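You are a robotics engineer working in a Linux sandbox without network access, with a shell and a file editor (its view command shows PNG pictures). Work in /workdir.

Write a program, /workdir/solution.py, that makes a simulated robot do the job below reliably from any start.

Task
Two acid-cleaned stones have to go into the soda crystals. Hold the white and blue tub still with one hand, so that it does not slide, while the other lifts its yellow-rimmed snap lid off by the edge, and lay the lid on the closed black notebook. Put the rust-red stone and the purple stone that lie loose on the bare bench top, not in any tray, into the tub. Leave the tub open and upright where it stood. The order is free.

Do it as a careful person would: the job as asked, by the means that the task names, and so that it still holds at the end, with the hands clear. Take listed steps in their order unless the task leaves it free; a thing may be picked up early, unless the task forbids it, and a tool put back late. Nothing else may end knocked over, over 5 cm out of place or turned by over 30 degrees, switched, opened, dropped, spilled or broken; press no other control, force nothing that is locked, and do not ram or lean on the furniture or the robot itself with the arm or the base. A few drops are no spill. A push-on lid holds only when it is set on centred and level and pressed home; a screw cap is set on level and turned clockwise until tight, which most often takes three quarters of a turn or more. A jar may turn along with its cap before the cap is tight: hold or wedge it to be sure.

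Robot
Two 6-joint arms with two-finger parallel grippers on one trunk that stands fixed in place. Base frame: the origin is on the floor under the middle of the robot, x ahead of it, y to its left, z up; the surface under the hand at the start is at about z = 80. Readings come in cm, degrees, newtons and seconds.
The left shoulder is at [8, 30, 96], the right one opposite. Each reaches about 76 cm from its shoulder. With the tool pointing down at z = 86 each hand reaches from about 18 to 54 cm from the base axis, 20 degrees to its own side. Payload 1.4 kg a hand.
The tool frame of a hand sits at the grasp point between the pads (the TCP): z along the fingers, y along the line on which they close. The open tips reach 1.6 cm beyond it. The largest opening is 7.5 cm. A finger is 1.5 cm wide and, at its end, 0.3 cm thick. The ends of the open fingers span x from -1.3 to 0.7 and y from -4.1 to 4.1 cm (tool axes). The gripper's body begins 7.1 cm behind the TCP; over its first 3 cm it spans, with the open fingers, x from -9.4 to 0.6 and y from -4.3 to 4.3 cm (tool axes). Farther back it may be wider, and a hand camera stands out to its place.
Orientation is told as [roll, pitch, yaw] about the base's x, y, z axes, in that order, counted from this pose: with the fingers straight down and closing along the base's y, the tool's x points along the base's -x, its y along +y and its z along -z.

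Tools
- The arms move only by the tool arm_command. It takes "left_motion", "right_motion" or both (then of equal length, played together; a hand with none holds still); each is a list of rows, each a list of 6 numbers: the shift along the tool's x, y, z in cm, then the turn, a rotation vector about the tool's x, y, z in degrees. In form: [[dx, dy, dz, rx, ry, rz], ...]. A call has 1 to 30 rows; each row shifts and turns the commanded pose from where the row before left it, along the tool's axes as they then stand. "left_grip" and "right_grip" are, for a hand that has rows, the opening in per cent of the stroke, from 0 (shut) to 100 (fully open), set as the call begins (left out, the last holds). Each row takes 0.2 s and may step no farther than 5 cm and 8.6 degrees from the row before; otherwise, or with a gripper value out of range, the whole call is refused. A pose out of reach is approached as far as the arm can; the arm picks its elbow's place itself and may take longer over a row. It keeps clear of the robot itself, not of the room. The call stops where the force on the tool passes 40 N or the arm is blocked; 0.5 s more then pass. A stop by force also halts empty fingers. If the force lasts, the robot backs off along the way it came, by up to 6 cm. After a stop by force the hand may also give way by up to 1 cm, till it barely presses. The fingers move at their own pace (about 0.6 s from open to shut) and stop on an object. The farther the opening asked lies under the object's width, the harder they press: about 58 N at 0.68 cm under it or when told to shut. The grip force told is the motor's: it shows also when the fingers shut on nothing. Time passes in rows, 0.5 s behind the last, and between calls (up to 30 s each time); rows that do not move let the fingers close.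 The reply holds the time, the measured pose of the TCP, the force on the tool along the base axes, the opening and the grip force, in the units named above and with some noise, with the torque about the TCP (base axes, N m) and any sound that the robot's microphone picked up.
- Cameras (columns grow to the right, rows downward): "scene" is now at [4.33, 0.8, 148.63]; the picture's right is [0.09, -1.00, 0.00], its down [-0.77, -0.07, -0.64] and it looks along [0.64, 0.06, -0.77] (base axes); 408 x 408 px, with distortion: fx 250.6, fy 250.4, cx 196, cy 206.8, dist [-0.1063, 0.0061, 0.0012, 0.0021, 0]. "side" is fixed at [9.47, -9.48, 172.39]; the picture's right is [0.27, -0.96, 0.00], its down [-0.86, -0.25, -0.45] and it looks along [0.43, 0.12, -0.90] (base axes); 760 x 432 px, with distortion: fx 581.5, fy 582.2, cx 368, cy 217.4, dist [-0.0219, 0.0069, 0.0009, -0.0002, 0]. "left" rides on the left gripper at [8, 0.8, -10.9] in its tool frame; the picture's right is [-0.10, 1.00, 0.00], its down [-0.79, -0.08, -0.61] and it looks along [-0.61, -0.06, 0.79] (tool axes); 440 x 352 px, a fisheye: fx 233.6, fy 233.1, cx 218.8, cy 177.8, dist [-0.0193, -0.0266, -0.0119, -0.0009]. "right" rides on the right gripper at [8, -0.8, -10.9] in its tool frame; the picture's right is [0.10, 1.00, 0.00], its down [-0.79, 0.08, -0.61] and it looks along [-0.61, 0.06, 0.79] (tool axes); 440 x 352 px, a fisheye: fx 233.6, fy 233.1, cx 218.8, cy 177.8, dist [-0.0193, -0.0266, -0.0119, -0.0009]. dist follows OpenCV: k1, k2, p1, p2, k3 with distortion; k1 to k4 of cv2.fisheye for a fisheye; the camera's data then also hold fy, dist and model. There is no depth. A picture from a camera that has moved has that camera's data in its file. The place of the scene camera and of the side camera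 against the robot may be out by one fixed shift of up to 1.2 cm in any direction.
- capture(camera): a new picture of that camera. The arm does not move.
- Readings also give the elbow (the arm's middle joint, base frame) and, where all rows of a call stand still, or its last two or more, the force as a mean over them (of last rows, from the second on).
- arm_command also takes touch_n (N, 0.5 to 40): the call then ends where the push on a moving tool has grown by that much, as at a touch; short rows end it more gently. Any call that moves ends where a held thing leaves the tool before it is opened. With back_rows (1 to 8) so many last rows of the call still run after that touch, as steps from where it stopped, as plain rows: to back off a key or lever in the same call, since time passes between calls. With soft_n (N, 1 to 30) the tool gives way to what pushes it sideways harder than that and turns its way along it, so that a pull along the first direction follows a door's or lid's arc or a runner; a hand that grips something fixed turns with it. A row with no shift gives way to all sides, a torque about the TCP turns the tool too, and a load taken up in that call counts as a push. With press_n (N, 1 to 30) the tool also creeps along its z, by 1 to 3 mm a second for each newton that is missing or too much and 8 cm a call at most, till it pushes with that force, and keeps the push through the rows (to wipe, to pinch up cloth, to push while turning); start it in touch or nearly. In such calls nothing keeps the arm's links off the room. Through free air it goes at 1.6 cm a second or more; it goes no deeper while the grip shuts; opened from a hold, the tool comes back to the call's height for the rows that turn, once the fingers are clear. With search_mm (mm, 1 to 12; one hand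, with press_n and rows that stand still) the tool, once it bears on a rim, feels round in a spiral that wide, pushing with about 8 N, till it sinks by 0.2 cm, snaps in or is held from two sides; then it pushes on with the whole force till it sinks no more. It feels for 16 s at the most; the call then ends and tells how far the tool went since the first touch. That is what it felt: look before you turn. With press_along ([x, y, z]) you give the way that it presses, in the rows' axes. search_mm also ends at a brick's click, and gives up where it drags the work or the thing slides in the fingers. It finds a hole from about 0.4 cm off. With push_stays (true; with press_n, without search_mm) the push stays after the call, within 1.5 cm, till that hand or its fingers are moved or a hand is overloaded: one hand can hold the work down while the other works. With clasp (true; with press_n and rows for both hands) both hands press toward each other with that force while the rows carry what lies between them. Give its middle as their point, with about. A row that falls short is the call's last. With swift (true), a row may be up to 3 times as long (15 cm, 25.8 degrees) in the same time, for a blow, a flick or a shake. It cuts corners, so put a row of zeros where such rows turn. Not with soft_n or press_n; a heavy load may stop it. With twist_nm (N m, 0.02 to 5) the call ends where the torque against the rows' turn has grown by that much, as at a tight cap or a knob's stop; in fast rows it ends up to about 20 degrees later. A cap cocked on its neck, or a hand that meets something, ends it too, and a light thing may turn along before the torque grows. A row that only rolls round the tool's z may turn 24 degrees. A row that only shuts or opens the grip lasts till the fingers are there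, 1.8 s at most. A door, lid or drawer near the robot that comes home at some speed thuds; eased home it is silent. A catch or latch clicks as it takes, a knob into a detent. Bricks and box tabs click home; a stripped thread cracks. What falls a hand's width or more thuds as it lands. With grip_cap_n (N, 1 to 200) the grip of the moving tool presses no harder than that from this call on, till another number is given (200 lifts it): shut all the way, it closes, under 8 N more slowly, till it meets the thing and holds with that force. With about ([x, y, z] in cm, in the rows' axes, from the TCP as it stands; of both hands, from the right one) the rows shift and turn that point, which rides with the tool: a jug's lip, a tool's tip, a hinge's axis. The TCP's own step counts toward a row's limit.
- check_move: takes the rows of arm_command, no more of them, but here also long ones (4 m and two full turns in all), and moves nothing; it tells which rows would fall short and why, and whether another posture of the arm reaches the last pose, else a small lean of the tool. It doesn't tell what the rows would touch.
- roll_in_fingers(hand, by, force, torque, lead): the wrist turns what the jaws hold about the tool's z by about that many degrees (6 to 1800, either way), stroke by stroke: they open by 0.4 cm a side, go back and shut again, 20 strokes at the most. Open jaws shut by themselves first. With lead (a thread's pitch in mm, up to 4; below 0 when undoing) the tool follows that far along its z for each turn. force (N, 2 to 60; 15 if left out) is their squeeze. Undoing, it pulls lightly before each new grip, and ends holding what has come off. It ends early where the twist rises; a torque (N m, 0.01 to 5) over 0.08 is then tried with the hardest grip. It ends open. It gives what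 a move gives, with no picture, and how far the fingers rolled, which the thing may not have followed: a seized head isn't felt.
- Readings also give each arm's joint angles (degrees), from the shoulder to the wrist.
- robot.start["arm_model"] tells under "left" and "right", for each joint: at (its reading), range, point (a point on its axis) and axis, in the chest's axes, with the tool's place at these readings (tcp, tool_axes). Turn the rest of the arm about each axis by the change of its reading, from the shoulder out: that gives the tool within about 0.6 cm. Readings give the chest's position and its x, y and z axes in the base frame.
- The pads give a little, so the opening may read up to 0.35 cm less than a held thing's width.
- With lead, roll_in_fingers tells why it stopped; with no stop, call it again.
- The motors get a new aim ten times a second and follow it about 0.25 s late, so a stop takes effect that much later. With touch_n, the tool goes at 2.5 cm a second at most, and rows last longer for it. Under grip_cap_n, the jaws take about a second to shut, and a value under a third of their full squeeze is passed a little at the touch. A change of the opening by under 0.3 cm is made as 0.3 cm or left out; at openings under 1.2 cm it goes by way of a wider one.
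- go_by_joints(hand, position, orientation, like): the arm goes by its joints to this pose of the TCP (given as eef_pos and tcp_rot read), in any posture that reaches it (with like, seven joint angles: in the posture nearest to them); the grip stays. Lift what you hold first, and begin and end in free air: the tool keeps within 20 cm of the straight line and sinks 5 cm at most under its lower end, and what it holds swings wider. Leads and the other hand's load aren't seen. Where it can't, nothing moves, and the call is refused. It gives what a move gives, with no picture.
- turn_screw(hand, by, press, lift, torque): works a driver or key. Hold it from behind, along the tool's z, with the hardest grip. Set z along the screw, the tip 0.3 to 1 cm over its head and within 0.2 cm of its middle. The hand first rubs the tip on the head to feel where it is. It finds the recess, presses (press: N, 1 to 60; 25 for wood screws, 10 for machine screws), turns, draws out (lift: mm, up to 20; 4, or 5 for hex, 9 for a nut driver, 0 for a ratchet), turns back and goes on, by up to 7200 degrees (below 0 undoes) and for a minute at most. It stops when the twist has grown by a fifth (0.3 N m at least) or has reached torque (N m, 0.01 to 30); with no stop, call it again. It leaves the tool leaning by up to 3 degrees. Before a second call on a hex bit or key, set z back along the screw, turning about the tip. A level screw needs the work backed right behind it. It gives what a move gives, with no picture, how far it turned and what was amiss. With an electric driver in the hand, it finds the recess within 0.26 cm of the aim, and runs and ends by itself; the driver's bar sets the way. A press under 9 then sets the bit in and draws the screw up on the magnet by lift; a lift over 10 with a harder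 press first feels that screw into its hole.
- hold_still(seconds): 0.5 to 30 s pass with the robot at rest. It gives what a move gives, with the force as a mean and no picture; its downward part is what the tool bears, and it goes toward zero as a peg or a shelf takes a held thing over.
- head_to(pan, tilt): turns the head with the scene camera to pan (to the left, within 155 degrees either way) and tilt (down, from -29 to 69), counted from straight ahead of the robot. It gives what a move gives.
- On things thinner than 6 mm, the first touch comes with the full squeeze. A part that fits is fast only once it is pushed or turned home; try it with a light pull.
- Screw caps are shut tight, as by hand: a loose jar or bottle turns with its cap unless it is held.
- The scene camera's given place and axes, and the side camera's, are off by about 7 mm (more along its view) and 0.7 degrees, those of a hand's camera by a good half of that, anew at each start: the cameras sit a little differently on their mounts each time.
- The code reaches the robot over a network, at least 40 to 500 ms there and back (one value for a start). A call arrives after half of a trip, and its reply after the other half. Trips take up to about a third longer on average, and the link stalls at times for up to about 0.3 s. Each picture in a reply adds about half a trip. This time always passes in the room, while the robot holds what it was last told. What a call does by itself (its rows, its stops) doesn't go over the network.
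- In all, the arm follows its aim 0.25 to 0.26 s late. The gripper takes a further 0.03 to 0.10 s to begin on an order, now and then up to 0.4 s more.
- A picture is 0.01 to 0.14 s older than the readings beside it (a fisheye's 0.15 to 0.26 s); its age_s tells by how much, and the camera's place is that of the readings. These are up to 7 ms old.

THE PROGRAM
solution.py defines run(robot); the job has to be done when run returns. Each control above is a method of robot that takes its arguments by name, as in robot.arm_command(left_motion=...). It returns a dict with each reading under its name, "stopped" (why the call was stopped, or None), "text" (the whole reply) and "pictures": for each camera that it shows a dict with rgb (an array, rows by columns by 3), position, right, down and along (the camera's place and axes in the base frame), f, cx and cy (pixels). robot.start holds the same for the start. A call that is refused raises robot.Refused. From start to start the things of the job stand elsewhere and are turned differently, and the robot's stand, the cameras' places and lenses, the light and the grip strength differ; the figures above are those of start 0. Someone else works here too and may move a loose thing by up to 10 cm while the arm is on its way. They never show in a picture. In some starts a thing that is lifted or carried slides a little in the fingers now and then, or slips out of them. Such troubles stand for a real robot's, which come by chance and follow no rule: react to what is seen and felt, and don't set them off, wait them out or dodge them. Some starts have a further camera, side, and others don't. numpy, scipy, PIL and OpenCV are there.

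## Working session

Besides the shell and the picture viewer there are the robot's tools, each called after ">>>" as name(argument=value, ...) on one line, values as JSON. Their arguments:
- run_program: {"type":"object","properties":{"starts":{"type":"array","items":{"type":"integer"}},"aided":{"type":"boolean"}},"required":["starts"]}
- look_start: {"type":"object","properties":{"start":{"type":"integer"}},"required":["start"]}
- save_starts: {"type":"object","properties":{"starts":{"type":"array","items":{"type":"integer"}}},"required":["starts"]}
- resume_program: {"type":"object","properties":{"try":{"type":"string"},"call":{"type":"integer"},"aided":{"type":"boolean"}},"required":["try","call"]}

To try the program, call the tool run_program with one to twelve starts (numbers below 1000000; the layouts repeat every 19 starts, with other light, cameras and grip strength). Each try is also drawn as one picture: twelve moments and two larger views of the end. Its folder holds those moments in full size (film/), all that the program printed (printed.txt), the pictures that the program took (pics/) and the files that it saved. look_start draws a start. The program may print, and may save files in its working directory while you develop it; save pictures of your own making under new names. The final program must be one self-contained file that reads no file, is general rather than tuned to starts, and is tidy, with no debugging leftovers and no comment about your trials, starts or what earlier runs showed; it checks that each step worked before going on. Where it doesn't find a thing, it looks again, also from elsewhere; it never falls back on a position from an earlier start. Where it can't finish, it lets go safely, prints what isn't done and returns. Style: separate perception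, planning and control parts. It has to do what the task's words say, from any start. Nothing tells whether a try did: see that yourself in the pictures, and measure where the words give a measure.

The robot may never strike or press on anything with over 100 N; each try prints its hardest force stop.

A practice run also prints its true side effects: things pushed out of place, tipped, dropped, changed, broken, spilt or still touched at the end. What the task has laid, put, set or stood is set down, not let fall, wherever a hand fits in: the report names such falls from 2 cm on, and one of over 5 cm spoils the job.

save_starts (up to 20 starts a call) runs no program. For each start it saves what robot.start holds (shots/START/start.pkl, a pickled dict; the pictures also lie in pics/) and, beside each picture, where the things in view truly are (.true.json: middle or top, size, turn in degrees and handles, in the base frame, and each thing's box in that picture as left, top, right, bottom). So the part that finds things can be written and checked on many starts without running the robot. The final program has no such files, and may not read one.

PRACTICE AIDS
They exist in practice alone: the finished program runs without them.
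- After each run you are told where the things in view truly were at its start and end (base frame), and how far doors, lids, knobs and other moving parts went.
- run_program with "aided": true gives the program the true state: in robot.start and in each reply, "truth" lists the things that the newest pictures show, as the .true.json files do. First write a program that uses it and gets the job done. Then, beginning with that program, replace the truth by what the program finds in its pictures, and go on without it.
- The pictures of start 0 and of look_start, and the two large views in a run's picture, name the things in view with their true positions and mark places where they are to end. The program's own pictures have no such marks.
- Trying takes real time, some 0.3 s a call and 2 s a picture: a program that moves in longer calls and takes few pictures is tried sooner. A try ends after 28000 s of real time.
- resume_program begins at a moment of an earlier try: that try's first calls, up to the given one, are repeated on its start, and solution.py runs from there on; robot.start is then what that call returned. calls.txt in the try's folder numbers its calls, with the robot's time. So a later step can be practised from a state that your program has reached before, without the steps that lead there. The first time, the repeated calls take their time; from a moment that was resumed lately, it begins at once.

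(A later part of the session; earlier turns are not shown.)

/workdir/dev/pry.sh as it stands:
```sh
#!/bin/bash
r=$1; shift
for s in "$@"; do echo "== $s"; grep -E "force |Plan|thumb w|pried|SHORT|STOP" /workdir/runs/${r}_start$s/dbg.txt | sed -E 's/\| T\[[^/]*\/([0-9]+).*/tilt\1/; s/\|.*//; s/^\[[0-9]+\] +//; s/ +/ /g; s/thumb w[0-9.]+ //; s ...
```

>>> run_program(starts=[6,25,1,20,13,2,0,4,8,9,11,16], aided=true)

```text
start 6: the program ran to its end; ended at 384 s after 335 calls; force stops 0; side effects: none; picture: runs/047_start6/film.png
truly, at the start (base frame, cm): soda crystals tub middle [64.0, 15.7, 85.4], turned 73.0 degrees; field-found jasper middle [58.4, 1.6, 81.4], turned 88.0 degrees; field-found fluorite middle [68.9, -12.8, 81.4], turned 9.0 degrees; notebook middle [57.0, 35.0, 80.6], turned -90.0 degrees; lid middle [64.0, 15.7, 90.6], turned 73.0 degrees; microfibre cloth middle [58.1, -55.1, 80.3], its own corners [[41.5, -38.1, 80.3], [41.3, -70.5, 80.4], [73.6, -71.3, 80.3], [73.8, -39.0, 80.5]], 100% lying open; green stilbite note middle [76.2, 28.4, 80.8], its own corners [[74.0, 31.4, 80.8], [73.9, 25.6, 80.8], [79.1, 26.7, 80.8], [78.8, 30.5, 80.8]], 100% lying open; small bismuth bar middle [75.3, 19.9, 81.2], turned -90.0 degrees; peach stilbite on basalt middle [76.8, 28.2, 82.0], turned -90.0 degrees; red agate geode middle [76.5, 35.5, 81.9], turned -90.0 degrees; nail brush middle [76.0, -41.0, 81.7], turned -80.0 degrees; green bismuth note middle [77.4, 22.0, 80.8], its own corners [[75.1, 24.3, 80.9], [74.6, 20.1, 80.8], [79.8, 19.3, 80.8], [79.6, 24.8, 80.8]], 100% lying open; narrow geode half middle [77.6, 38.2, 81.7], turned -90.0 degrees; bismuth crystal middle [77.2, 20.6, 81.6], turned -90.0 degrees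; dark blue dyed geode half middle [76.1, 44.9, 81.7], turned -90.0 degrees; big amethyst cluster middle [76.2, 12.7, 82.9], turned -90.0 degrees
truly, at the end (base frame, cm): soda crystals tub middle [63.8, 16.5, 85.4], turned 78.0 degrees; field-found jasper middle [66.1, 16.0, 83.1], turned 140.0 degrees; field-found fluorite middle [44.9, 12.1, 81.4], turned 41.0 degrees; lid middle [56.8, 34.6, 81.8], turned 109.0 degrees; notebook middle [56.9, 35.0, 80.6], turned -90.0 degrees; microfibre cloth middle [58.1, -55.1, 80.3], its own corners [[41.5, -38.1, 80.3], [41.3, -70.5, 80.4], [73.6, -71.3, 80.3], [73.8, -39.0, 80.5]], 100% lying open; red agate geode middle [76.5, 35.5, 81.9], turned -90.0 degrees; dark blue dyed geode half middle [76.1, 44.9, 81.7], turned -90.0 degrees; narrow geode half middle [77.6, 38.2, 81.7], turned -90.0 degrees; peach stilbite on basalt middle [76.8, 28.2, 82.0], turned -90.0 degrees; green stilbite note middle [76.2, 28.4, 80.8], its own corners [[74.0, 31.4, 80.8], [73.9, 25.6, 80.8], [79.1, 26.7, 80.8], [78.8, 30.5, 80.8]], 100% lying open; pink geodes note middle [77.5, 45.3, 80.8], its own corners [[74.6, 47.6, 80.8], [75.4, 42.7, 80.8], [79.7, 42.7, 80.8], [80.5, 47.6, 80.8]], 100% lying open; small bismuth bar middle [75.3, 19.9, 81.2], turned -90.0 degrees; nail brush middle [76.0, -41.0, 81.7], turned -80.0 degrees; teal dyed geode half middle [78.7, 47.2, 81.7], turned -90.0 degrees
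Looking again, as the left hand doesn't see the tub where it stood.
Looking again, as the left hand doesn't see the tub where it stood.
Looking again, as the left hand doesn't see the tub where it stood.
Looking again, as the left hand doesn't see the tub where it stood.
Looking again, as the left hand doesn't see the tub where it stood.
Not done: the purple stone isn't in the tub.

start 25: the program ran to its end; ended at 413 s after 347 calls; force stops 0; side effects: none; picture: runs/047_start25/film.png
truly, at the start (base frame, cm): soda crystals tub middle [64.0, 15.7, 85.4], turned 73.0 degrees; field-found jasper middle [58.4, 1.6, 81.4], turned 88.0 degrees; field-found fluorite middle [68.9, -12.8, 81.4], turned 9.0 degrees; notebook middle [57.0, 35.0, 80.6], turned -90.0 degrees; lid middle [64.0, 15.7, 90.6], turned 73.0 degrees; microfibre cloth middle [58.1, -55.1, 80.3], its own corners [[41.5, -38.1, 80.3], [41.3, -70.5, 80.4], [73.6, -71.3, 80.3], [73.8, -39.0, 80.5]], 100% lying open; green stilbite note middle [76.2, 28.4, 80.8], its own corners [[74.0, 31.4, 80.8], [73.9, 25.6, 80.8], [79.1, 26.7, 80.8], [78.8, 30.5, 80.8]], 100% lying open; small bismuth bar middle [75.3, 19.9, 81.2], turned -90.0 degrees; peach stilbite on basalt middle [76.8, 28.2, 82.0], turned -90.0 degrees; red agate geode middle [76.5, 35.5, 81.9], turned -90.0 degrees; nail brush middle [76.0, -41.0, 81.7], turned -80.0 degrees; green bismuth note middle [77.4, 22.0, 80.8], its own corners [[75.1, 24.3, 80.9], [74.6, 20.1, 80.8], [79.8, 19.3, 80.8], [79.6, 24.8, 80.8]], 100% lying open; narrow geode half middle [77.6, 38.2, 81.7], turned -90.0 degrees; bismuth crystal middle [77.2, 20.6, 81.6], turned -90.0 degrees; dark blue dyed geode half middle [76.1,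 44.9, 81.7], turned -90.0 degrees; big amethyst cluster middle [76.2, 12.7, 82.9], turned -90.0 degrees
truly, at the end (base frame, cm): soda crystals tub middle [63.0, 16.5, 85.4], turned 78.0 degrees; field-found jasper middle [64.5, 15.5, 82.5], turned 130.0 degrees; field-found fluorite middle [66.0, 15.1, 84.7], turned 66.0 degrees; lid middle [56.8, 34.5, 81.8], turned 103.0 degrees; notebook middle [56.9, 35.1, 80.6], turned -90.0 degrees; red agate geode middle [76.5, 35.5, 81.9], turned -90.0 degrees; microfibre cloth middle [58.1, -55.1, 80.3], its own corners [[41.5, -38.1, 80.3], [41.3, -70.5, 80.4], [73.6, -71.3, 80.3], [73.8, -39.0, 80.5]], 100% lying open; dark blue dyed geode half middle [76.1, 44.9, 81.7], turned -90.0 degrees; narrow geode half middle [77.6, 38.2, 81.7], turned -90.0 degrees; peach stilbite on basalt middle [76.8, 28.2, 82.0], turned -90.0 degrees; green stilbite note middle [76.2, 28.4, 80.8], its own corners [[74.0, 31.4, 80.8], [73.9, 25.6, 80.8], [79.1, 26.7, 80.8], [78.8, 30.5, 80.8]], 100% lying open; pink geodes note middle [77.5, 45.3, 80.8], its own corners [[74.6, 47.6, 80.8], [75.4, 42.7, 80.8], [79.7, 42.7, 80.8], [80.5, 47.6, 80.8]], 100% lying open; small bismuth bar middle [75.3, 19.9, 81.2], turned -90.0 degrees; teal dyed geode half middle [78.7, 47.2, 81.7], turned -90.0 degrees; small grey geode half middle [80.4, 41.9, 81.6], turned -90.0 degrees; green bismuth note middle [77.4, 22.0, 80.8], its own corners [[75.1, 24.3, 80.9], [74.6, 20.1, 80.8], [79.8, 19.3, 80.8], [79.6, 24.8, 80.8]], 100% lying open
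Done.

start 1: the program ran to its end; ended at 525 s after 330 calls; force stops 0; side effects: none; picture: runs/047_start1/film.png
truly, at the start (base frame, cm): soda crystals tub middle [63.1, 11.7, 85.4], turned 165.0 degrees; field-found jasper middle [53.4, -0.3, 81.4], turned -44.0 degrees; field-found fluorite middle [66.5, -15.5, 81.4], turned -166.0 degrees; notebook middle [57.0, 40.0, 80.6], turned -90.0 degrees; microfibre cloth middle [58.1, -50.1, 80.3], its own corners [[41.5, -33.1, 80.3], [41.3, -65.5, 80.4], [73.6, -66.3, 80.3], [73.8, -34.0, 80.5]], 100% lying open; lid middle [63.1, 11.7, 90.6], turned 165.0 degrees; nail brush middle [76.0, -36.0, 81.7], turned -80.0 degrees; green stilbite note middle [76.2, 33.4, 80.8], its own corners [[74.0, 36.4, 80.8], [73.9, 30.6, 80.8], [79.1, 31.7, 80.8], [78.8, 35.5, 80.8]], 100% lying open; peach stilbite on basalt middle [76.8, 33.2, 82.0], turned -90.0 degrees; green bismuth note middle [77.4, 27.0, 80.8], its own corners [[75.1, 29.3, 80.9], [74.6, 25.1, 80.8], [79.8, 24.3, 80.8], [79.6, 29.8, 80.8]], 100% lying open; bismuth crystal middle [77.2, 25.6, 81.6], turned -90.0 degrees; red agate geode middle [76.5, 40.5, 81.9], turned -90.0 degrees; big amethyst cluster middle [76.2, 17.7, 82.9], turned -90.0 degrees; narrow geode half middle [77.6, 43.2, 81.7], turned -90.0 degrees; dark blue dyed geode half middle [76.1, 49.9, 81.7], turned -90.0 degrees; alabaster slab middle [80.9, 27.0, 81.4], turned -90.0 degrees
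truly, at the end (base frame, cm): soda crystals tub middle [62.4, 12.1, 85.4], turned 159.0 degrees; field-found jasper middle [63.6, 11.2, 82.4], turned -30.0 degrees; field-found fluorite middle [65.6, 12.3, 84.3], turned -85.0 degrees; lid middle [57.5, 39.8, 81.8], turned -141.0 degrees; notebook middle [56.6, 40.1, 80.6], turned -90.0 degrees; microfibre cloth middle [58.1, -50.1, 80.3], its own corners [[41.5, -33.1, 80.3], [41.3, -65.5, 80.4], [73.6, -66.3, 80.3], [73.8, -34.0, 80.5]], 100% lying open; peach stilbite on basalt middle [76.8, 33.2, 82.0], turned -90.0 degrees; red agate geode middle [76.5, 40.5, 81.9], turned -90.0 degrees; nail brush middle [76.0, -36.0, 81.7], turned -80.0 degrees; green stilbite note middle [76.2, 33.4, 80.8], its own corners [[74.0, 36.4, 80.8], [73.9, 30.6, 80.8], [79.1, 31.7, 80.8], [78.8, 35.5, 80.8]], 100% lying open; narrow geode half middle [77.6, 43.2, 81.7], turned -90.0 degrees; dark blue dyed geode half middle [76.1, 49.9, 81.7], turned -90.0 degrees
Looking again, as the left hand doesn't see the tub where it stood.
Looking again, as the left hand doesn't see the tub where it stood.
Looking again, as the left hand has lost the purple stone.
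Looking again, as the left hand has lost the purple stone.
Done.

start 20: the program ran to its end; ended at 319 s after 256 calls; force stops 0; side effects: none; picture: runs/047_start20/film.png
truly, at the start (base frame, cm): soda crystals tub middle [63.1, 11.7, 85.4], turned 165.0 degrees; field-found jasper middle [53.4, -0.3, 81.4], turned -44.0 degrees; field-found fluorite middle [66.5, -15.5, 81.4], turned -166.0 degrees; notebook middle [57.0, 40.0, 80.6], turned -90.0 degrees; microfibre cloth middle [58.1, -50.1, 80.3], its own corners [[41.5, -33.1, 80.3], [41.3, -65.5, 80.4], [73.6, -66.3, 80.3], [73.8, -34.0, 80.5]], 100% lying open; lid middle [63.1, 11.7, 90.6], turned 165.0 degrees; small bismuth bar middle [75.3, 24.9, 81.2], turned -90.0 degrees; nail brush middle [76.0, -36.0, 81.7], turned -80.0 degrees; peach stilbite on basalt middle [76.8, 33.2, 82.0], turned -90.0 degrees; green bismuth note middle [77.4, 27.0, 80.8], its own corners [[75.1, 29.3, 80.9], [74.6, 25.1, 80.8], [79.8, 24.3, 80.8], [79.6, 29.8, 80.8]], 100% lying open; bismuth crystal middle [77.2, 25.6, 81.6], turned -90.0 degrees; big amethyst cluster middle [76.2, 17.7, 82.9], turned -90.0 degrees; alabaster slab middle [80.9, 27.0, 81.4], turned -90.0 degrees; long dark amethyst middle [80.5, 20.9, 82.4], turned -90.0 degrees; pink amethyst note middle [80.1, 17.9, 80.8], its own corners [[77.6, 20.1, 80.8], [78.3, 15.2, 80.8], [82.2, 15.7, 80.8], [82.7, 19.9, 80.8]], 100% lying open; blue agate slice middle [81.4, 36.5, 81.1], turned -90.0 degrees
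truly, at the end (base frame, cm): soda crystals tub middle [63.0, 11.6, 85.4], turned 166.0 degrees; field-found jasper middle [65.0, 11.2, 82.8], turned -31.0 degrees; field-found fluorite middle [64.0, 8.5, 83.3], turned -107.0 degrees; lid middle [57.9, 39.6, 81.8], turned -130.0 degrees; notebook middle [56.8, 40.0, 80.6], turned -90.0 degrees; microfibre cloth middle [58.1, -50.1, 80.3], its own corners [[41.5, -33.1, 80.3], [41.3, -65.5, 80.4], [73.6, -66.3, 80.3], [73.8, -34.0, 80.5]], 100% lying open; nail brush middle [76.0, -36.0, 81.7], turned -80.0 degrees; small bismuth bar middle [75.3, 24.9, 81.2], turned -90.0 degrees
Done.

start 13: the program ran to its end; ended at 441 s after 352 calls; force stops 0; side effects: none; picture: runs/047_start13/film.png
truly, at the start (base frame, cm): soda crystals tub middle [46.9, -0.1, 85.4], turned -171.0 degrees; field-found jasper middle [58.6, -0.6, 81.4], turned 86.0 degrees; field-found fluorite middle [67.3, -2.0, 81.4], turned -122.0 degrees; notebook middle [52.0, 35.0, 80.6], turned -90.0 degrees; microfibre cloth middle [53.1, -55.1, 80.3], its own corners [[36.5, -38.1, 80.3], [36.3, -70.5, 80.4], [68.6, -71.3, 80.3], [68.8, -39.0, 80.5]], 100% lying open; lid middle [46.9, -0.1, 90.6], turned -171.0 degrees; small bismuth bar middle [70.3, 19.9, 81.2], turned -90.0 degrees; nail brush middle [71.0, -41.0, 81.7], turned -80.0 degrees; green bismuth note middle [72.4, 22.0, 80.8], its own corners [[70.1, 24.3, 80.9], [69.6, 20.1, 80.8], [74.8, 19.3, 80.8], [74.6, 24.8, 80.8]], 100% lying open; bismuth crystal middle [72.2, 20.6, 81.6], turned -90.0 degrees; steel pin magnet middle [74.0, -19.0, 81.3], turned -90.0 degrees; big amethyst cluster middle [71.2, 12.7, 82.9], turned -90.0 degrees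; blue agate slice middle [76.4, 31.5, 81.1], turned -90.0 degrees; alabaster slab middle [75.9, 22.0, 81.4], turned -90.0 degrees; wide pink geode half middle [77.2, 38.1, 82.2], turned -90.0 degrees; green magnesite note middle [77.3, 23.1, 80.8], its own corners [[74.3, 25.3, 80.9], [75.0, 20.6, 80.8], [79.0, 19.8, 80.8], [79.9, 25.7, 80.8]], 100% lying open
truly, at the end (base frame, cm): soda crystals tub middle [46.1, 0.3, 85.4], turned -175.0 degrees; field-found jasper middle [48.8, 0.6, 83.4], turned 77.0 degrees; field-found fluorite middle [46.0, 0.4, 82.6], turned -122.0 degrees; lid middle [51.3, 34.0, 81.8], turned -145.0 degrees; notebook middle [52.0, 35.0, 80.6], turned -90.0 degrees; microfibre cloth middle [53.1, -55.1, 80.3], its own corners [[36.5, -38.1, 80.3], [36.3, -70.5, 80.4], [68.6, -71.3, 80.3], [68.8, -39.0, 80.5]], 100% lying open; nail brush middle [71.0, -41.0, 81.7], turned -80.0 degrees; teal dyed geode half middle [73.7, 47.2, 81.7], turned -90.0 degrees; small bismuth bar middle [70.3, 19.9, 81.2], turned -90.0 degrees; small grey geode half middle [75.4, 41.9, 81.6], turned -90.0 degrees; wide pink geode half middle [77.2, 38.1, 82.2], turned -90.0 degrees
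Looking again, as the left hand has lost the purple stone.
Looking again, as the right hand has lost the rust-red stone.
Looking again, as the left hand has lost the rust-red stone.
Looking again, as the left hand has lost the rust-red stone.
Done.

start 2: the program ran to its end; ended at 355 s after 269 calls; force stops 0; side effects: none; picture: runs/047_start2/film.png
truly, at the start (base frame, cm): soda crystals tub middle [42.9, -0.4, 85.4], turned 160.0 degrees; field-found jasper middle [56.8, -21.0, 81.4], turned -24.0 degrees; field-found fluorite middle [57.6, 2.6, 81.4], turned 76.0 degrees; notebook middle [47.0, 30.0, 80.6], turned -90.0 degrees; red agate geode middle [66.5, 30.5, 81.9], turned -90.0 degrees; green stilbite note middle [66.2, 23.4, 80.8], its own corners [[64.0, 26.4, 80.8], [63.9, 20.6, 80.8], [69.1, 21.7, 80.8], [68.8, 25.5, 80.8]], 100% lying open; dark blue dyed geode half middle [66.1, 39.9, 81.7], turned -90.0 degrees; peach stilbite on basalt middle [66.8, 23.2, 82.0], turned -90.0 degrees; narrow geode half middle [67.6, 33.2, 81.7], turned -90.0 degrees; lid middle [42.9, -0.4, 90.6], turned 160.0 degrees; pink geodes note middle [67.5, 40.3, 80.8], its own corners [[64.6, 42.6, 80.8], [65.4, 37.7, 80.8], [69.7, 37.7, 80.8], [70.5, 42.6, 80.8]], 100% lying open; steel pin magnet middle [69.0, -24.0, 81.3], turned -90.0 degrees; green bismuth note middle [67.4, 17.0, 80.8], its own corners [[65.1, 19.3, 80.9], [64.6, 15.1, 80.8], [69.8, 14.3, 80.8], [69.6, 19.8, 80.8]], 100% lying open; nail brush middle [66.0, -46.0, 81.7], turned -80.0 degrees; teal dyed geode half middle [68.7, 42.2, 81.7], turned -90.0 degrees; bismuth crystal middle [67.2, 15.6, 81.6], turned -90.0 degrees
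truly, at the end (base frame, cm): soda crystals tub middle [43.7, -0.8, 85.4], turned 163.0 degrees; field-found jasper middle [45.3, 0.5, 82.8], turned 14.0 degrees; field-found fluorite middle [44.1, -2.6, 83.0], turned 139.0 degrees; lid middle [46.7, 29.3, 81.8], turned -178.0 degrees; notebook middle [47.0, 30.0, 80.6], turned -90.0 degrees; dark blue dyed geode half middle [66.1, 39.9, 81.7], turned -90.0 degrees; red agate geode middle [66.5, 30.5, 81.9], turned -90.0 degrees; narrow geode half middle [67.6, 33.2, 81.7], turned -90.0 degrees; teal dyed geode half middle [68.7, 42.2, 81.7], turned -90.0 degrees; pink geodes note middle [67.5, 40.3, 80.8], its own corners [[64.6, 42.6, 80.8], [65.4, 37.7, 80.8], [69.7, 37.7, 80.8], [70.5, 42.6, 80.8]], 100% lying open; nail brush middle [66.0, -46.0, 81.7], turned -80.0 degrees; round desert rose middle [65.5, 51.0, 82.7], turned -90.0 degrees; small grey geode half middle [70.4, 36.9, 81.6], turned -90.0 degrees; peach stilbite on basalt middle [66.8, 23.2, 82.0], turned -90.0 degrees; green stilbite note middle [66.2, 23.4, 80.8], its own corners [[64.0, 26.4, 80.8], [63.9, 20.6, 80.8], [69.1, 21.7, 80.8], [68.8, 25.5, 80.8]], 100% lying open; wide pink geode half middle [72.2, 33.1, 82.2], turned -90.0 degrees
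Looking again, as the left hand has lost the purple stone.
Looking again, as the right hand has lost the purple stone.
Looking again, as the purple stone isn't where it was seen.
Done.

start 0: the program ran to its end; ended at 290 s after 183 calls; force stops 0; side effects: none; picture: runs/047_start0/film.png
truly, at the start (base frame, cm): soda crystals tub middle [44.2, 16.5, 85.4], turned 25.0 degrees; field-found jasper middle [51.2, 4.4, 81.4], turned -169.0 degrees; field-found fluorite middle [54.9, -4.7, 81.4], turned 132.0 degrees; lid middle [44.2, 16.5, 90.6], turned 25.0 degrees; notebook middle [47.0, 40.0, 80.6], turned -90.0 degrees; microfibre cloth middle [48.1, -50.1, 80.3], its own corners [[31.5, -33.1, 80.3], [31.3, -65.5, 80.4], [63.6, -66.3, 80.3], [63.8, -34.0, 80.5]], 100% lying open; nail brush middle [66.0, -36.0, 81.7], turned -80.0 degrees; green stilbite note middle [66.2, 33.4, 80.8], its own corners [[64.0, 36.4, 80.8], [63.9, 30.6, 80.8], [69.1, 31.7, 80.8], [68.8, 35.5, 80.8]], 100% lying open; peach stilbite on basalt middle [66.8, 33.2, 82.0], turned -90.0 degrees; green bismuth note middle [67.4, 27.0, 80.8], its own corners [[65.1, 29.3, 80.9], [64.6, 25.1, 80.8], [69.8, 24.3, 80.8], [69.6, 29.8, 80.8]], 100% lying open; bismuth crystal middle [67.2, 25.6, 81.6], turned -90.0 degrees; red agate geode middle [66.5, 40.5, 81.9], turned -90.0 degrees; big amethyst cluster middle [66.2, 17.7, 82.9], turned -90.0 degrees; alabaster slab middle [70.9, 27.0, 81.4], turned -90.0 degrees; long dark amethyst middle [70.5, 20.9, 82.4], turned -90.0 degrees; blue agate slice middle [71.4, 36.5, 81.1], turned -90.0 degrees
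truly, at the end (base frame, cm): soda crystals tub middle [44.4, 16.0, 85.4], turned 19.0 degrees; field-found jasper middle [43.2, 15.3, 83.2], turned 113.0 degrees; field-found fluorite middle [46.3, 15.3, 82.9], turned 164.0 degrees; lid middle [46.8, 39.4, 81.8], turned 43.0 degrees; notebook middle [47.0, 40.0, 80.6], turned -90.0 degrees; microfibre cloth middle [48.1, -50.1, 80.3], its own corners [[31.5, -33.1, 80.3], [31.3, -65.5, 80.4], [63.6, -66.3, 80.3], [63.8, -34.0, 80.5]], 100% lying open; nail brush middle [66.0, -36.0, 81.7], turned -80.0 degrees; peach stilbite on basalt middle [66.8, 33.2, 82.0], turned -90.0 degrees; red agate geode middle [66.5, 40.5, 81.9], turned -90.0 degrees; green stilbite note middle [66.2, 33.4, 80.8], its own corners [[64.0, 36.4, 80.8], [63.9, 30.6, 80.8], [69.1, 31.7, 80.8], [68.8, 35.5, 80.8]], 100% lying open; dark blue dyed geode half middle [66.1, 49.9, 81.7], turned -90.0 degrees; bismuth crystal middle [67.2, 25.6, 81.6], turned -90.0 degrees; green bismuth note middle [67.4, 27.0, 80.8], its own corners [[65.1, 29.3, 80.9], [64.6, 25.1, 80.8], [69.8, 24.3, 80.8], [69.6, 29.8, 80.8]], 100% lying open; wide pink geode half middle [72.2, 43.1, 82.2], turned -90.0 degrees; blue agate slice middle [71.4, 36.5, 81.1], turned -90.0 degrees; big amethyst cluster middle [66.2, 17.7, 82.9], turned -90.0 degrees
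Done.

start 4: the program ran to its end; ended at 355 s after 258 calls; force stops 0; side effects: streak plate was pushed out of place; picture: runs/047_start4/film.png
truly, at the start (base frame, cm): soda crystals tub middle [53.0, 16.8, 85.4], turned -8.0 degrees; field-found jasper middle [43.3, -9.4, 81.4], turned 131.0 degrees; field-found fluorite middle [64.4, -7.5, 81.4], turned -88.0 degrees; notebook middle [47.0, 35.0, 80.6], turned -90.0 degrees; lid middle [53.0, 16.8, 90.6], turned -8.0 degrees; microfibre cloth middle [48.1, -55.1, 80.3], its own corners [[31.5, -38.1, 80.3], [31.3, -70.5, 80.4], [63.6, -71.3, 80.3], [63.8, -39.0, 80.5]], 100% lying open; green stilbite note middle [66.2, 28.4, 80.8], its own corners [[64.0, 31.4, 80.8], [63.9, 25.6, 80.8], [69.1, 26.7, 80.8], [68.8, 30.5, 80.8]], 100% lying open; peach stilbite on basalt middle [66.8, 28.2, 82.0], turned -90.0 degrees; red agate geode middle [66.5, 35.5, 81.9], turned -90.0 degrees; small bismuth bar middle [65.3, 19.9, 81.2], turned -90.0 degrees; nail brush middle [66.0, -41.0, 81.7], turned -80.0 degrees; green bismuth note middle [67.4, 22.0, 80.8], its own corners [[65.1, 24.3, 80.9], [64.6, 20.1, 80.8], [69.8, 19.3, 80.8], [69.6, 24.8, 80.8]], 100% lying open; narrow geode half middle [67.6, 38.2, 81.7], turned -90.0 degrees; bismuth crystal middle [67.2, 20.6, 81.6], turned -90.0 degrees; dark blue dyed geode half middle [66.1, 44.9, 81.7], turned -90.0 degrees; steel pin magnet middle [69.0, -19.0, 81.3], turned -90.0 degrees
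truly, at the end (base frame, cm): soda crystals tub middle [53.5, 16.6, 85.4], turned -10.0 degrees; field-found jasper middle [55.5, 16.2, 82.9], turned 153.0 degrees; field-found fluorite middle [70.9, -3.9, 81.4], turned -166.0 degrees; lid middle [46.7, 34.1, 81.8], turned 21.0 degrees; notebook middle [47.0, 35.0, 80.6], turned -90.0 degrees; nail brush middle [66.0, -41.0, 81.7], turned -80.0 degrees; microfibre cloth middle [48.1, -55.1, 80.3], its own corners [[31.5, -38.1, 80.3], [31.3, -70.5, 80.4], [63.6, -71.3, 80.3], [63.8, -39.0, 80.5]], 100% lying open; red agate geode middle [66.5, 35.5, 81.9], turned -90.0 degrees; narrow geode half middle [67.6, 38.2, 81.7], turned -90.0 degrees; dark blue dyed geode half middle [66.1, 44.9, 81.7], turned -90.0 degrees; peach stilbite on basalt middle [66.8, 28.2, 82.0], turned -90.0 degrees; green stilbite note middle [66.2, 28.4, 80.8], its own corners [[64.0, 31.4, 80.8], [63.9, 25.6, 80.8], [69.1, 26.7, 80.8], [68.8, 30.5, 80.8]], 100% lying open; pink geodes note middle [67.5, 45.3, 80.8], its own corners [[64.6, 47.6, 80.8], [65.4, 42.7, 80.8], [69.7, 42.7, 80.8], [70.5, 47.6, 80.8]], 100% lying open; teal dyed geode half middle [68.7, 47.2, 81.7], turned -90.0 degrees; small grey geode half middle [70.4, 41.9, 81.6], turned -90.0 degrees; wide pink geode half middle [72.2, 38.1, 82.2], turned -90.0 degrees
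Looking again, as the left hand doesn't see the tub where it stood.
Looking again, as the right arm stopped in row 3 (right hand): the held thing left the tool; the commanded pose is now the measured one.
Looking again, as the purple stone isn't where it was seen.
Looking again, as the purple stone isn't where it was seen.
Looking again, as the right hand has lost the purple stone.
Looking again, as the right hand has lost the purple stone.
Not done: the purple stone isn't in the tub.

start 8: the program ran to its end; ended at 339 s after 241 calls; force stops 0; side effects: none; picture: runs/047_start8/film.png
truly, at the start (base frame, cm): soda crystals tub middle [49.1, 3.1, 85.4], turned -16.0 degrees; field-found jasper middle [47.5, -15.0, 81.4], turned 105.0 degrees; field-found fluorite middle [68.7, -11.7, 81.4], turned 174.0 degrees; notebook middle [52.0, 35.0, 80.6], turned -90.0 degrees; lid middle [49.1, 3.1, 90.6], turned -16.0 degrees; microfibre cloth middle [53.1, -55.1, 80.3], its own corners [[36.5, -38.1, 80.3], [36.3, -70.5, 80.4], [68.6, -71.3, 80.3], [68.8, -39.0, 80.5]], 100% lying open; green stilbite note middle [71.2, 28.4, 80.8], its own corners [[69.0, 31.4, 80.8], [68.9, 25.6, 80.8], [74.1, 26.7, 80.8], [73.8, 30.5, 80.8]], 100% lying open; peach stilbite on basalt middle [71.8, 28.2, 82.0], turned -90.0 degrees; red agate geode middle [71.5, 35.5, 81.9], turned -90.0 degrees; small bismuth bar middle [70.3, 19.9, 81.2], turned -90.0 degrees; nail brush middle [71.0, -41.0, 81.7], turned -80.0 degrees; green bismuth note middle [72.4, 22.0, 80.8], its own corners [[70.1, 24.3, 80.9], [69.6, 20.1, 80.8], [74.8, 19.3, 80.8], [74.6, 24.8, 80.8]], 100% lying open; narrow geode half middle [72.6, 38.2, 81.7], turned -90.0 degrees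; bismuth crystal middle [72.2, 20.6, 81.6], turned -90.0 degrees; big amethyst cluster middle [71.2, 12.7, 82.9], turned -90.0 degrees; steel pin magnet middle [74.0, -19.0, 81.3], turned -90.0 degrees
truly, at the end (base frame, cm): soda crystals tub middle [50.2, 3.8, 85.4], turned -17.0 degrees; field-found jasper middle [51.2, 3.7, 82.5], turned 131.0 degrees; field-found fluorite middle [51.0, 6.6, 83.1], turned -20.0 degrees; lid middle [52.0, 34.4, 81.8], turned 9.0 degrees; notebook middle [51.9, 35.1, 80.6], turned -90.0 degrees; microfibre cloth middle [53.1, -55.1, 80.3], its own corners [[36.5, -38.1, 80.3], [36.3, -70.5, 80.4], [68.6, -71.3, 80.3], [68.8, -39.0, 80.5]], 100% lying open; nail brush middle [71.0, -41.0, 81.7], turned -80.0 degrees; peach stilbite on basalt middle [71.8, 28.2, 82.0], turned -90.0 degrees; green stilbite note middle [71.2, 28.4, 80.8], its own corners [[69.0, 31.4, 80.8], [68.9, 25.6, 80.8], [74.1, 26.7, 80.8], [73.8, 30.5, 80.8]], 100% lying open; teal dyed geode half middle [73.7, 47.2, 81.7], turned -90.0 degrees; small grey geode half middle [75.4, 41.9, 81.6], turned -90.0 degrees; small bismuth bar middle [70.3, 19.9, 81.2], turned -90.0 degrees; wide pink geode half middle [77.2, 38.1, 82.2], turned -90.0 degrees; round desert rose middle [70.5, 56.0, 82.7], turned -90.0 degrees; green bismuth note middle [72.4, 22.0, 80.8], its own corners [[70.1, 24.3, 80.9], [69.6, 20.1, 80.8], [74.8, 19.3, 80.8], [74.6, 24.8, 80.8]], 100% lying open; bismuth crystal middle [72.2, 20.6, 81.6], turned -90.0 degrees
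Looking again, as the right arm stopped in row 11 (right hand): the held thing left the tool; the commanded pose is now the measured one.
Looking again, as the right hand has lost the purple stone.
Looking again, as no stone is found on the bench.
Done.

start 9: the program ran to its end; ended at 221 s after 180 calls; force stops 0; side effects: none; picture: runs/047_start9/film.png
truly, at the start (base frame, cm): soda crystals tub middle [45.1, 21.9, 85.4], turned 98.0 degrees; field-found jasper middle [54.9, 7.0, 81.4], turned 76.0 degrees; field-found fluorite middle [62.6, -11.4, 81.4], turned 26.0 degrees; lid middle [45.1, 21.9, 90.6], turned 98.0 degrees; notebook middle [52.0, 40.0, 80.6], turned -90.0 degrees; microfibre cloth middle [53.1, -50.1, 80.3], its own corners [[36.5, -33.1, 80.3], [36.3, -65.5, 80.4], [68.6, -66.3, 80.3], [68.8, -34.0, 80.5]], 100% lying open; nail brush middle [71.0, -36.0, 81.7], turned -80.0 degrees; steel pin magnet middle [74.0, -14.0, 81.3], turned -90.0 degrees; small bismuth bar middle [70.3, 24.9, 81.2], turned -90.0 degrees; green stilbite note middle [71.2, 33.4, 80.8], its own corners [[69.0, 36.4, 80.8], [68.9, 30.6, 80.8], [74.1, 31.7, 80.8], [73.8, 35.5, 80.8]], 100% lying open; peach stilbite on basalt middle [71.8, 33.2, 82.0], turned -90.0 degrees; green bismuth note middle [72.4, 27.0, 80.8], its own corners [[70.1, 29.3, 80.9], [69.6, 25.1, 80.8], [74.8, 24.3, 80.8], [74.6, 29.8, 80.8]], 100% lying open; bismuth crystal middle [72.2, 25.6, 81.6], turned -90.0 degrees; big amethyst cluster middle [71.2, 17.7, 82.9], turned -90.0 degrees; red agate geode middle [71.5, 40.5, 81.9], turned -90.0 degrees; narrow geode half middle [72.6, 43.2, 81.7], turned -90.0 degrees
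truly, at the end (base frame, cm): soda crystals tub middle [46.5, 20.9, 85.4], turned 97.0 degrees; field-found jasper middle [47.3, 21.0, 82.9], turned 75.0 degrees; field-found fluorite middle [49.4, 19.0, 83.3], turned 54.0 degrees; lid middle [51.4, 39.0, 81.8], turned 111.0 degrees; notebook middle [52.0, 40.0, 80.6], turned -90.0 degrees; microfibre cloth middle [53.1, -50.1, 80.3], its own corners [[36.5, -33.1, 80.3], [36.3, -65.5, 80.4], [68.6, -66.3, 80.3], [68.8, -34.0, 80.5]], 100% lying open; nail brush middle [71.0, -36.0, 81.7], turned -80.0 degrees; peach stilbite on basalt middle [71.8, 33.2, 82.0], turned -90.0 degrees; red agate geode middle [71.5, 40.5, 81.9], turned -90.0 degrees; green stilbite note middle [71.2, 33.4, 80.8], its own corners [[69.0, 36.4, 80.8], [68.9, 30.6, 80.8], [74.1, 31.7, 80.8], [73.8, 35.5, 80.8]], 100% lying open; narrow geode half middle [72.6, 43.2, 81.7], turned -90.0 degrees; small bismuth bar middle [70.3, 24.9, 81.2], turned -90.0 degrees; dark blue dyed geode half middle [71.1, 49.9, 81.7], turned -90.0 degrees; bismuth crystal middle [72.2, 25.6, 81.6], turned -90.0 degrees; green bismuth note middle [72.4, 27.0, 80.8], its own corners [[70.1, 29.3, 80.9], [69.6, 25.1, 80.8], [74.8, 24.3, 80.8], [74.6, 29.8, 80.8]], 100% lying open; big amethyst cluster middle [71.2, 17.7, 82.9], turned -90.0 degrees
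Done.

start 11: the program ran to its end; ended at 268 s after 170 calls; force stops 0; side effects: none; picture: runs/047_start11/film.png
truly, at the start (base frame, cm): soda crystals tub middle [43.7, 12.3, 85.4], turned 16.0 degrees; field-found jasper middle [48.4, -4.9, 81.4], turned 146.0 degrees; field-found fluorite middle [61.6, 9.1, 81.4], turned 29.0 degrees; notebook middle [52.0, 40.0, 80.6], turned -90.0 degrees; lid middle [43.7, 12.3, 90.6], turned 16.0 degrees; microfibre cloth middle [53.1, -50.1, 80.3], its own corners [[36.5, -33.1, 80.3], [36.3, -65.5, 80.4], [68.6, -66.3, 80.3], [68.8, -34.0, 80.5]], 100% lying open; small bismuth bar middle [70.3, 24.9, 81.2], turned -90.0 degrees; nail brush middle [71.0, -36.0, 81.7], turned -80.0 degrees; green stilbite note middle [71.2, 33.4, 80.8], its own corners [[69.0, 36.4, 80.8], [68.9, 30.6, 80.8], [74.1, 31.7, 80.8], [73.8, 35.5, 80.8]], 100% lying open; peach stilbite on basalt middle [71.8, 33.2, 82.0], turned -90.0 degrees; green bismuth note middle [72.4, 27.0, 80.8], its own corners [[70.1, 29.3, 80.9], [69.6, 25.1, 80.8], [74.8, 24.3, 80.8], [74.6, 29.8, 80.8]], 100% lying open; bismuth crystal middle [72.2, 25.6, 81.6], turned -90.0 degrees; red agate geode middle [71.5, 40.5, 81.9], turned -90.0 degrees; big amethyst cluster middle [71.2, 17.7, 82.9], turned -90.0 degrees; narrow geode half middle [72.6, 43.2, 81.7], turned -90.0 degrees; alabaster slab middle [75.9, 27.0, 81.4], turned -90.0 degrees
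truly, at the end (base frame, cm): soda crystals tub middle [44.2, 11.7, 85.4], turned 13.0 degrees; field-found jasper middle [45.0, 11.2, 82.8], turned 162.0 degrees; field-found fluorite middle [46.6, 13.5, 83.2], turned -32.0 degrees; lid middle [51.9, 39.2, 81.8], turned 36.0 degrees; notebook middle [51.9, 40.1, 80.6], turned -90.0 degrees; microfibre cloth middle [53.1, -50.1, 80.3], its own corners [[36.5, -33.1, 80.3], [36.3, -65.5, 80.4], [68.6, -66.3, 80.3], [68.8, -34.0, 80.5]], 100% lying open; nail brush middle [71.0, -36.0, 81.7], turned -80.0 degrees; peach stilbite on basalt middle [71.8, 33.2, 82.0], turned -90.0 degrees; red agate geode middle [71.5, 40.5, 81.9], turned -90.0 degrees; green stilbite note middle [71.2, 33.4, 80.8], its own corners [[69.0, 36.4, 80.8], [68.9, 30.6, 80.8], [74.1, 31.7, 80.8], [73.8, 35.5, 80.8]], 100% lying open; small bismuth bar middle [70.3, 24.9, 81.2], turned -90.0 degrees; narrow geode half middle [72.6, 43.2, 81.7], turned -90.0 degrees; bismuth crystal middle [72.2, 25.6, 81.6], turned -90.0 degrees; green bismuth note middle [72.4, 27.0, 80.8], its own corners [[70.1, 29.3, 80.9], [69.6, 25.1, 80.8], [74.8, 24.3, 80.8], [74.6, 29.8, 80.8]], 100% lying open; big amethyst cluster middle [71.2, 17.7, 82.9], turned -90.0 degrees; pink geodes note middle [72.5, 50.3, 80.8], its own corners [[69.6, 52.6, 80.8], [70.4, 47.7, 80.8], [74.7, 47.7, 80.8], [75.5, 52.6, 80.8]], 100% lying open
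Done.

start 16: the program ran to its end; ended at 355 s after 220 calls; force stops 0; side effects: none; picture: runs/047_start16/film.png
truly, at the start (base frame, cm): soda crystals tub middle [43.9, 0.2, 85.4], turned 39.0 degrees; field-found jasper middle [48.9, -12.2, 81.4], turned -157.0 degrees; field-found fluorite middle [62.3, -3.4, 81.4], turned 168.0 degrees; notebook middle [47.0, 30.0, 80.6], turned -90.0 degrees; red agate geode middle [66.5, 30.5, 81.9], turned -90.0 degrees; green stilbite note middle [66.2, 23.4, 80.8], its own corners [[64.0, 26.4, 80.8], [63.9, 20.6, 80.8], [69.1, 21.7, 80.8], [68.8, 25.5, 80.8]], 100% lying open; peach stilbite on basalt middle [66.8, 23.2, 82.0], turned -90.0 degrees; narrow geode half middle [67.6, 33.2, 81.7], turned -90.0 degrees; lid middle [43.9, 0.2, 90.6], turned 39.0 degrees; small bismuth bar middle [65.3, 14.9, 81.2], turned -90.0 degrees; pink geodes note middle [67.5, 40.3, 80.8], its own corners [[64.6, 42.6, 80.8], [65.4, 37.7, 80.8], [69.7, 37.7, 80.8], [70.5, 42.6, 80.8]], 100% lying open; steel pin magnet middle [69.0, -24.0, 81.3], turned -90.0 degrees; green bismuth note middle [67.4, 17.0, 80.8], its own corners [[65.1, 19.3, 80.9], [64.6, 15.1, 80.8], [69.8, 14.3, 80.8], [69.6, 19.8, 80.8]], 100% lying open; nail brush middle [66.0, -46.0, 81.7], turned -80.0 degrees; bismuth crystal middle [67.2, 15.6, 81.6], turned -90.0 degrees; microfibre cloth middle [48.1, -60.1, 80.3], its own corners [[31.5, -43.1, 80.3], [31.3, -75.5, 80.4], [63.6, -76.3, 80.3], [63.8, -44.0, 80.5]], 100% lying open
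truly, at the end (base frame, cm): soda crystals tub middle [45.7, 0.6, 85.4], turned 39.0 degrees; field-found jasper middle [47.1, 2.3, 83.0], turned -159.0 degrees; field-found fluorite middle [45.0, -0.8, 82.9], turned 174.0 degrees; lid middle [47.2, 29.1, 81.8], turned 58.0 degrees; notebook middle [46.9, 30.1, 80.6], turned -90.0 degrees; nail brush middle [67.8, -46.5, 81.7], turned -84.0 degrees; red agate geode middle [66.5, 30.5, 81.9], turned -90.0 degrees; steel pin magnet middle [69.0, -24.0, 81.3], turned -90.0 degrees; teal dyed geode half middle [68.7, 42.2, 81.7], turned -90.0 degrees; pink geodes note middle [67.5, 40.3, 80.8], its own corners [[64.6, 42.6, 80.8], [65.4, 37.7, 80.8], [69.7, 37.7, 80.8], [70.5, 42.6, 80.8]], 100% lying open; round desert rose middle [65.5, 51.0, 82.7], turned -90.0 degrees; peach stilbite on basalt middle [66.8, 23.2, 82.0], turned -90.0 degrees; small grey geode half middle [70.4, 36.9, 81.6], turned -90.0 degrees; microfibre cloth middle [48.0, -60.0, 80.3], its own corners [[31.5, -43.1, 80.3], [31.4, -75.5, 80.4], [63.7, -76.1, 80.3], [63.5, -43.9, 80.5]], 100% lying open; green stilbite note middle [66.2, 23.4, 80.8], its own corners [[64.0, 26.4, 80.8], [63.9, 20.6, 80.8], [69.1, 21.7, 80.8], [68.8, 25.5, 80.8]], 100% lying open; wide pink geode half middle [72.2, 33.1, 82.2], turned -90.0 degrees
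Looking again, as the right hand has lost the rust-red stone.
Looking again, as the rust-red stone isn't where it was seen.
Looking again, as the right hand doesn't see the tub where it stood.
Looking again, as the right hand doesn't see the tub where it stood.
Done.
```

```bash
cd /workdir && W=230 dev/pry.sh 047 6 25 1 20 13 2 0 4 8 9 11 16 | grep -v '^$'
```

```text
== 6
Plan (72, 16), (72, 55, 8), (104, 8)) | force 16 | phi68 g-0.23 h8.68 l7.8 [-1 6 0][-5 -8 1] | phi62 g-0.23 h8.57 l8.7 [2 12 -1][-7 -15 1] | 
Plan (72, 16), (72, 55, 8), (104, 8)) | force 21 | phi69 g-0.21 h8.45 l7.0 [2 9 0][-4 -10 1] | phi65 g-0.22 h8.35 l7.5 [8 17 -1][-5 -16 1] | pried 2.50 tilt0| phi71 g-0.15 h7.29 l5.7 [6 16 -3][-5 -16 2] | 
Plan (72, 16), (80, 45, 8), (104, 8)) | force 26 | phi72 g-0.18 h8.86 l8.7 [5 13 -1][-2 -11 1] | phi66 g-0.25 h8.84 l9.3 [6 22 -2][-3 -20 3] | 
Plan (72, 16), (88, 30, 8), (104, 8)) | force 31 | phi89 g-0.00 h8.53 l6.0 [6 13 -1][-3 -12 2] | phi88 g0.00 h8.54 l4.2 [5 25 -2][-11 -28 2] | pried heard: pop 2.15 tilt5| 
== 25
Plan (72, 16), (72, 55, 8), (104, 8)) | force 16 | phi67 g-0.22 h8.61 l8.0 [4 7 -1][0 -5 -0] | phi64 g-0.22 h8.13 l7.8 [5 13 -2][-3 -11 1] | pried 2.50 tilt0| phi70 g-0.23 h7.35 l6.2 [4 12 -3][-2 -11 1] | 
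Plan (72, 16), (72, 55, 8), (104, 8)) | force 21 | phi65 g-0.23 h8.78 l8.2 [6 9 -1][4 -6 0] | phi60 g-0.19 h8.62 l9.1 [2 16 1][-0 -15 2] | 
Plan (72, 16), (80, 45, 8), (104, 8)) | force 26 | phi75 g-0.19 h8.68 l8.1 [2 12 0][2 -9 1] | phi72 g-0.19 h8.55 l8.3 [5 21 -0][-0 -18 2] | pried 2.50 tilt0| phi78 g0.01 h7.35 l7.8 [5 20 -4][-0 -18 3] | 
Plan (72, 16), (88, 30, 8), (104, 8)) | force 31 | phi87 g0.06 h8.74 l7.5 [2 14 -1][-3 -13 1] | phi86 g0.03 h8.74 l7.8 [3 25 0][-8 -25 2] | pried heard: pop 1.45 tilt1| 
== 1
Plan (76, 16), (76, 45, 8), (100, 8)) | force 16 | phi68 g-0.18 h8.53 l9.2 [1 6 0][-0 -7 -0] | phi57 g-0.18 h8.52 l12.2 [7 14 -1][-4 -14 2] | 
Plan (76, 16), (84, 30, 8), (100, 8)) | force 21 | phi82 g0.01 h8.81 l7.7 [3 10 -1][-4 -9 1] | phi81 g-0.06 h8.85 l7.9 [7 18 -2][-5 -17 2] | pried heard: pop 1.45 tilt0| 
== 20
Plan (76, 20), (76, 45, 12), (100, 8)) | force 16 | phi68 g-0.15 h8.75 l9.6 [-2 6 -1][-8 -9 1] | phi60 g-0.16 h8.60 l12.5 [8 13 -1][0 -11 1] | 
Plan (76, 20), (84, 30, 8), (100, 8)) | force 21 | phi84 g0.13 h8.55 l6.7 [1 9 -0][-6 -11 1] | phi83 g0.07 h8.56 l6.9 [4 17 -0][-6 -19 2] | pried heard: pop 2.50 tilt1| 
== 13
Plan (92, 24), (92, 30, 8), (108, 8)) | force 16 | phi92 g0.03 h8.75 l6.8 [2 7 -2][-4 -6 0] | phi92 g0.00 h8.73 l6.6 [2 13 -2][-1 -14 1] | pried 2.50 tilt0| phi95 g0.23 h7.78 l5.6 [-2 13 -4][-1 -13 1] | 
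Plan (84, 24), (84, 30, 8), (100, 8)) | force 21 | phi82 g0.04 h9.05 l7.8 [2 10 -1][-3 -10 1] | phi82 g0.00 h9.06 l7.9 [3 18 0][-2 -18 2] | pried heard: pop 1.45 tilt0| SHORT left row 4: the arm can't take that pose from this post
== 2
Plan (92, 24), (92, 30, 8), (108, 8)) | force 16 | phi92 g0.05 h8.84 l6.6 [-2 7 0][0 -7 1] | phi92 g0.04 h8.82 l6.9 [-0 14 -0][-3 -13 2] | pried heard: pop 1.45 tilt0| 
== 0
Plan (92, 24), (92, 30, 8), (108, 8)) | force 16 | phi93 g0.08 h8.81 l6.8 [-0 5 0][-0 -6 0] | phi91 g0.02 h8.81 l7.1 [-1 13 -1][-1 -15 2] | pried heard: pop 1.80 tilt1| 
== 4
Plan (88, 24), (88, 30, 8), (104, 8)) | force 16 | phi89 g0.07 h8.62 l6.5 [-0 6 -0][-2 -9 1] | phi89 g0.07 h8.61 l6.7 [3 14 -0][-3 -16 1] | pried heard: pop 1.80 tilt0| STOP stopped in row 3 (right hand): the held thing left the t
== 8
Plan (92, 24), (92, 30, 8), (108, 8)) | force 16 | phi92 g0.07 h8.54 l6.2 [0 8 -2][-0 -8 -0] | phi92 g0.01 h8.58 l6.2 [1 12 -3][-3 -14 0] | pried 2.50 tilt3| phi94 g0.21 h7.84 l8.1 [-1 13 -2][-4 -14 1] | 
Plan (84, 24), (84, 30, 8), (100, 8)) | force 21 | phi85 g0.05 h8.75 l6.5 [2 9 -2][-2 -9 0] | phi85 g0.01 h8.73 l6.8 [0 17 0][-2 -17 1] | pried heard: pop 1.45 tilt0| STOP stopped in row 11 (right hand): the held thing left the to
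== 9
Plan (92, 24), (92, 30, 8), (116, 8)) | force 16 | phi93 g0.07 h8.65 l6.3 [-0 4 0][3 -6 0] | phi93 g0.05 h8.67 l6.3 [0 10 -1][3 -12 1] | pried heard: pop 2.15 tilt0| SHORT left row 4: the arm is stretched; short by 1.1 cm and 0.0 
== 11
Plan (92, 24), (92, 30, 8), (108, 8)) | force 16 | phi93 g0.10 h8.73 l6.2 [0 7 -1][-1 -8 1] | phi93 g0.06 h8.79 l6.0 [-0 12 -2][-1 -15 0] | pried heard: pop 1.80 tilt0| 
== 16
Plan (92, 24), (92, 30, 8), (108, 8)) | force 16 | phi94 g0.03 h8.76 l5.8 [1 8 -1][-2 -6 0] | phi94 g0.05 h8.73 l5.4 [0 13 -2][-2 -12 0] | pried heard: pop 2.15 | 
```

```bash
cd /workdir && for s in 6 1 4 16; do echo "== $s"; grep -B1 "see the tub" runs/047_start$s/dbg.txt | grep -v TROUBLE | cut -c1-140; done
```

```text
== 6
[68] left open 0.32 | J[55.2 19.5 95.1]/9
--
[70] left open 0.43 | J[55.6 19.6 95.4]/10
--
[72] left open 0.33 | J[55.5 19.7 95.5]/10
--
[74] left open 0.42 | J[55.5 19.6 95.5]/10
--
[76] left open 0.50 | J[55.7 19.8 95.2]/14
== 1
[43] left open 0.50 | J[64.3 11.4 87.8]/15
--
[47] left open 0.47 | J[64.1 11.4 87.5]/15
== 4
[34] left open 0.49 | T[53.3 16.5 85.4]/0 J[55.6 16.0 85.4]/1
== 16
[35] right open 0.44 | J[38.8 -4.7 95.6]/9
--
[48] right open 0.43 | F[38.4 -5.3 95.3]/17
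```

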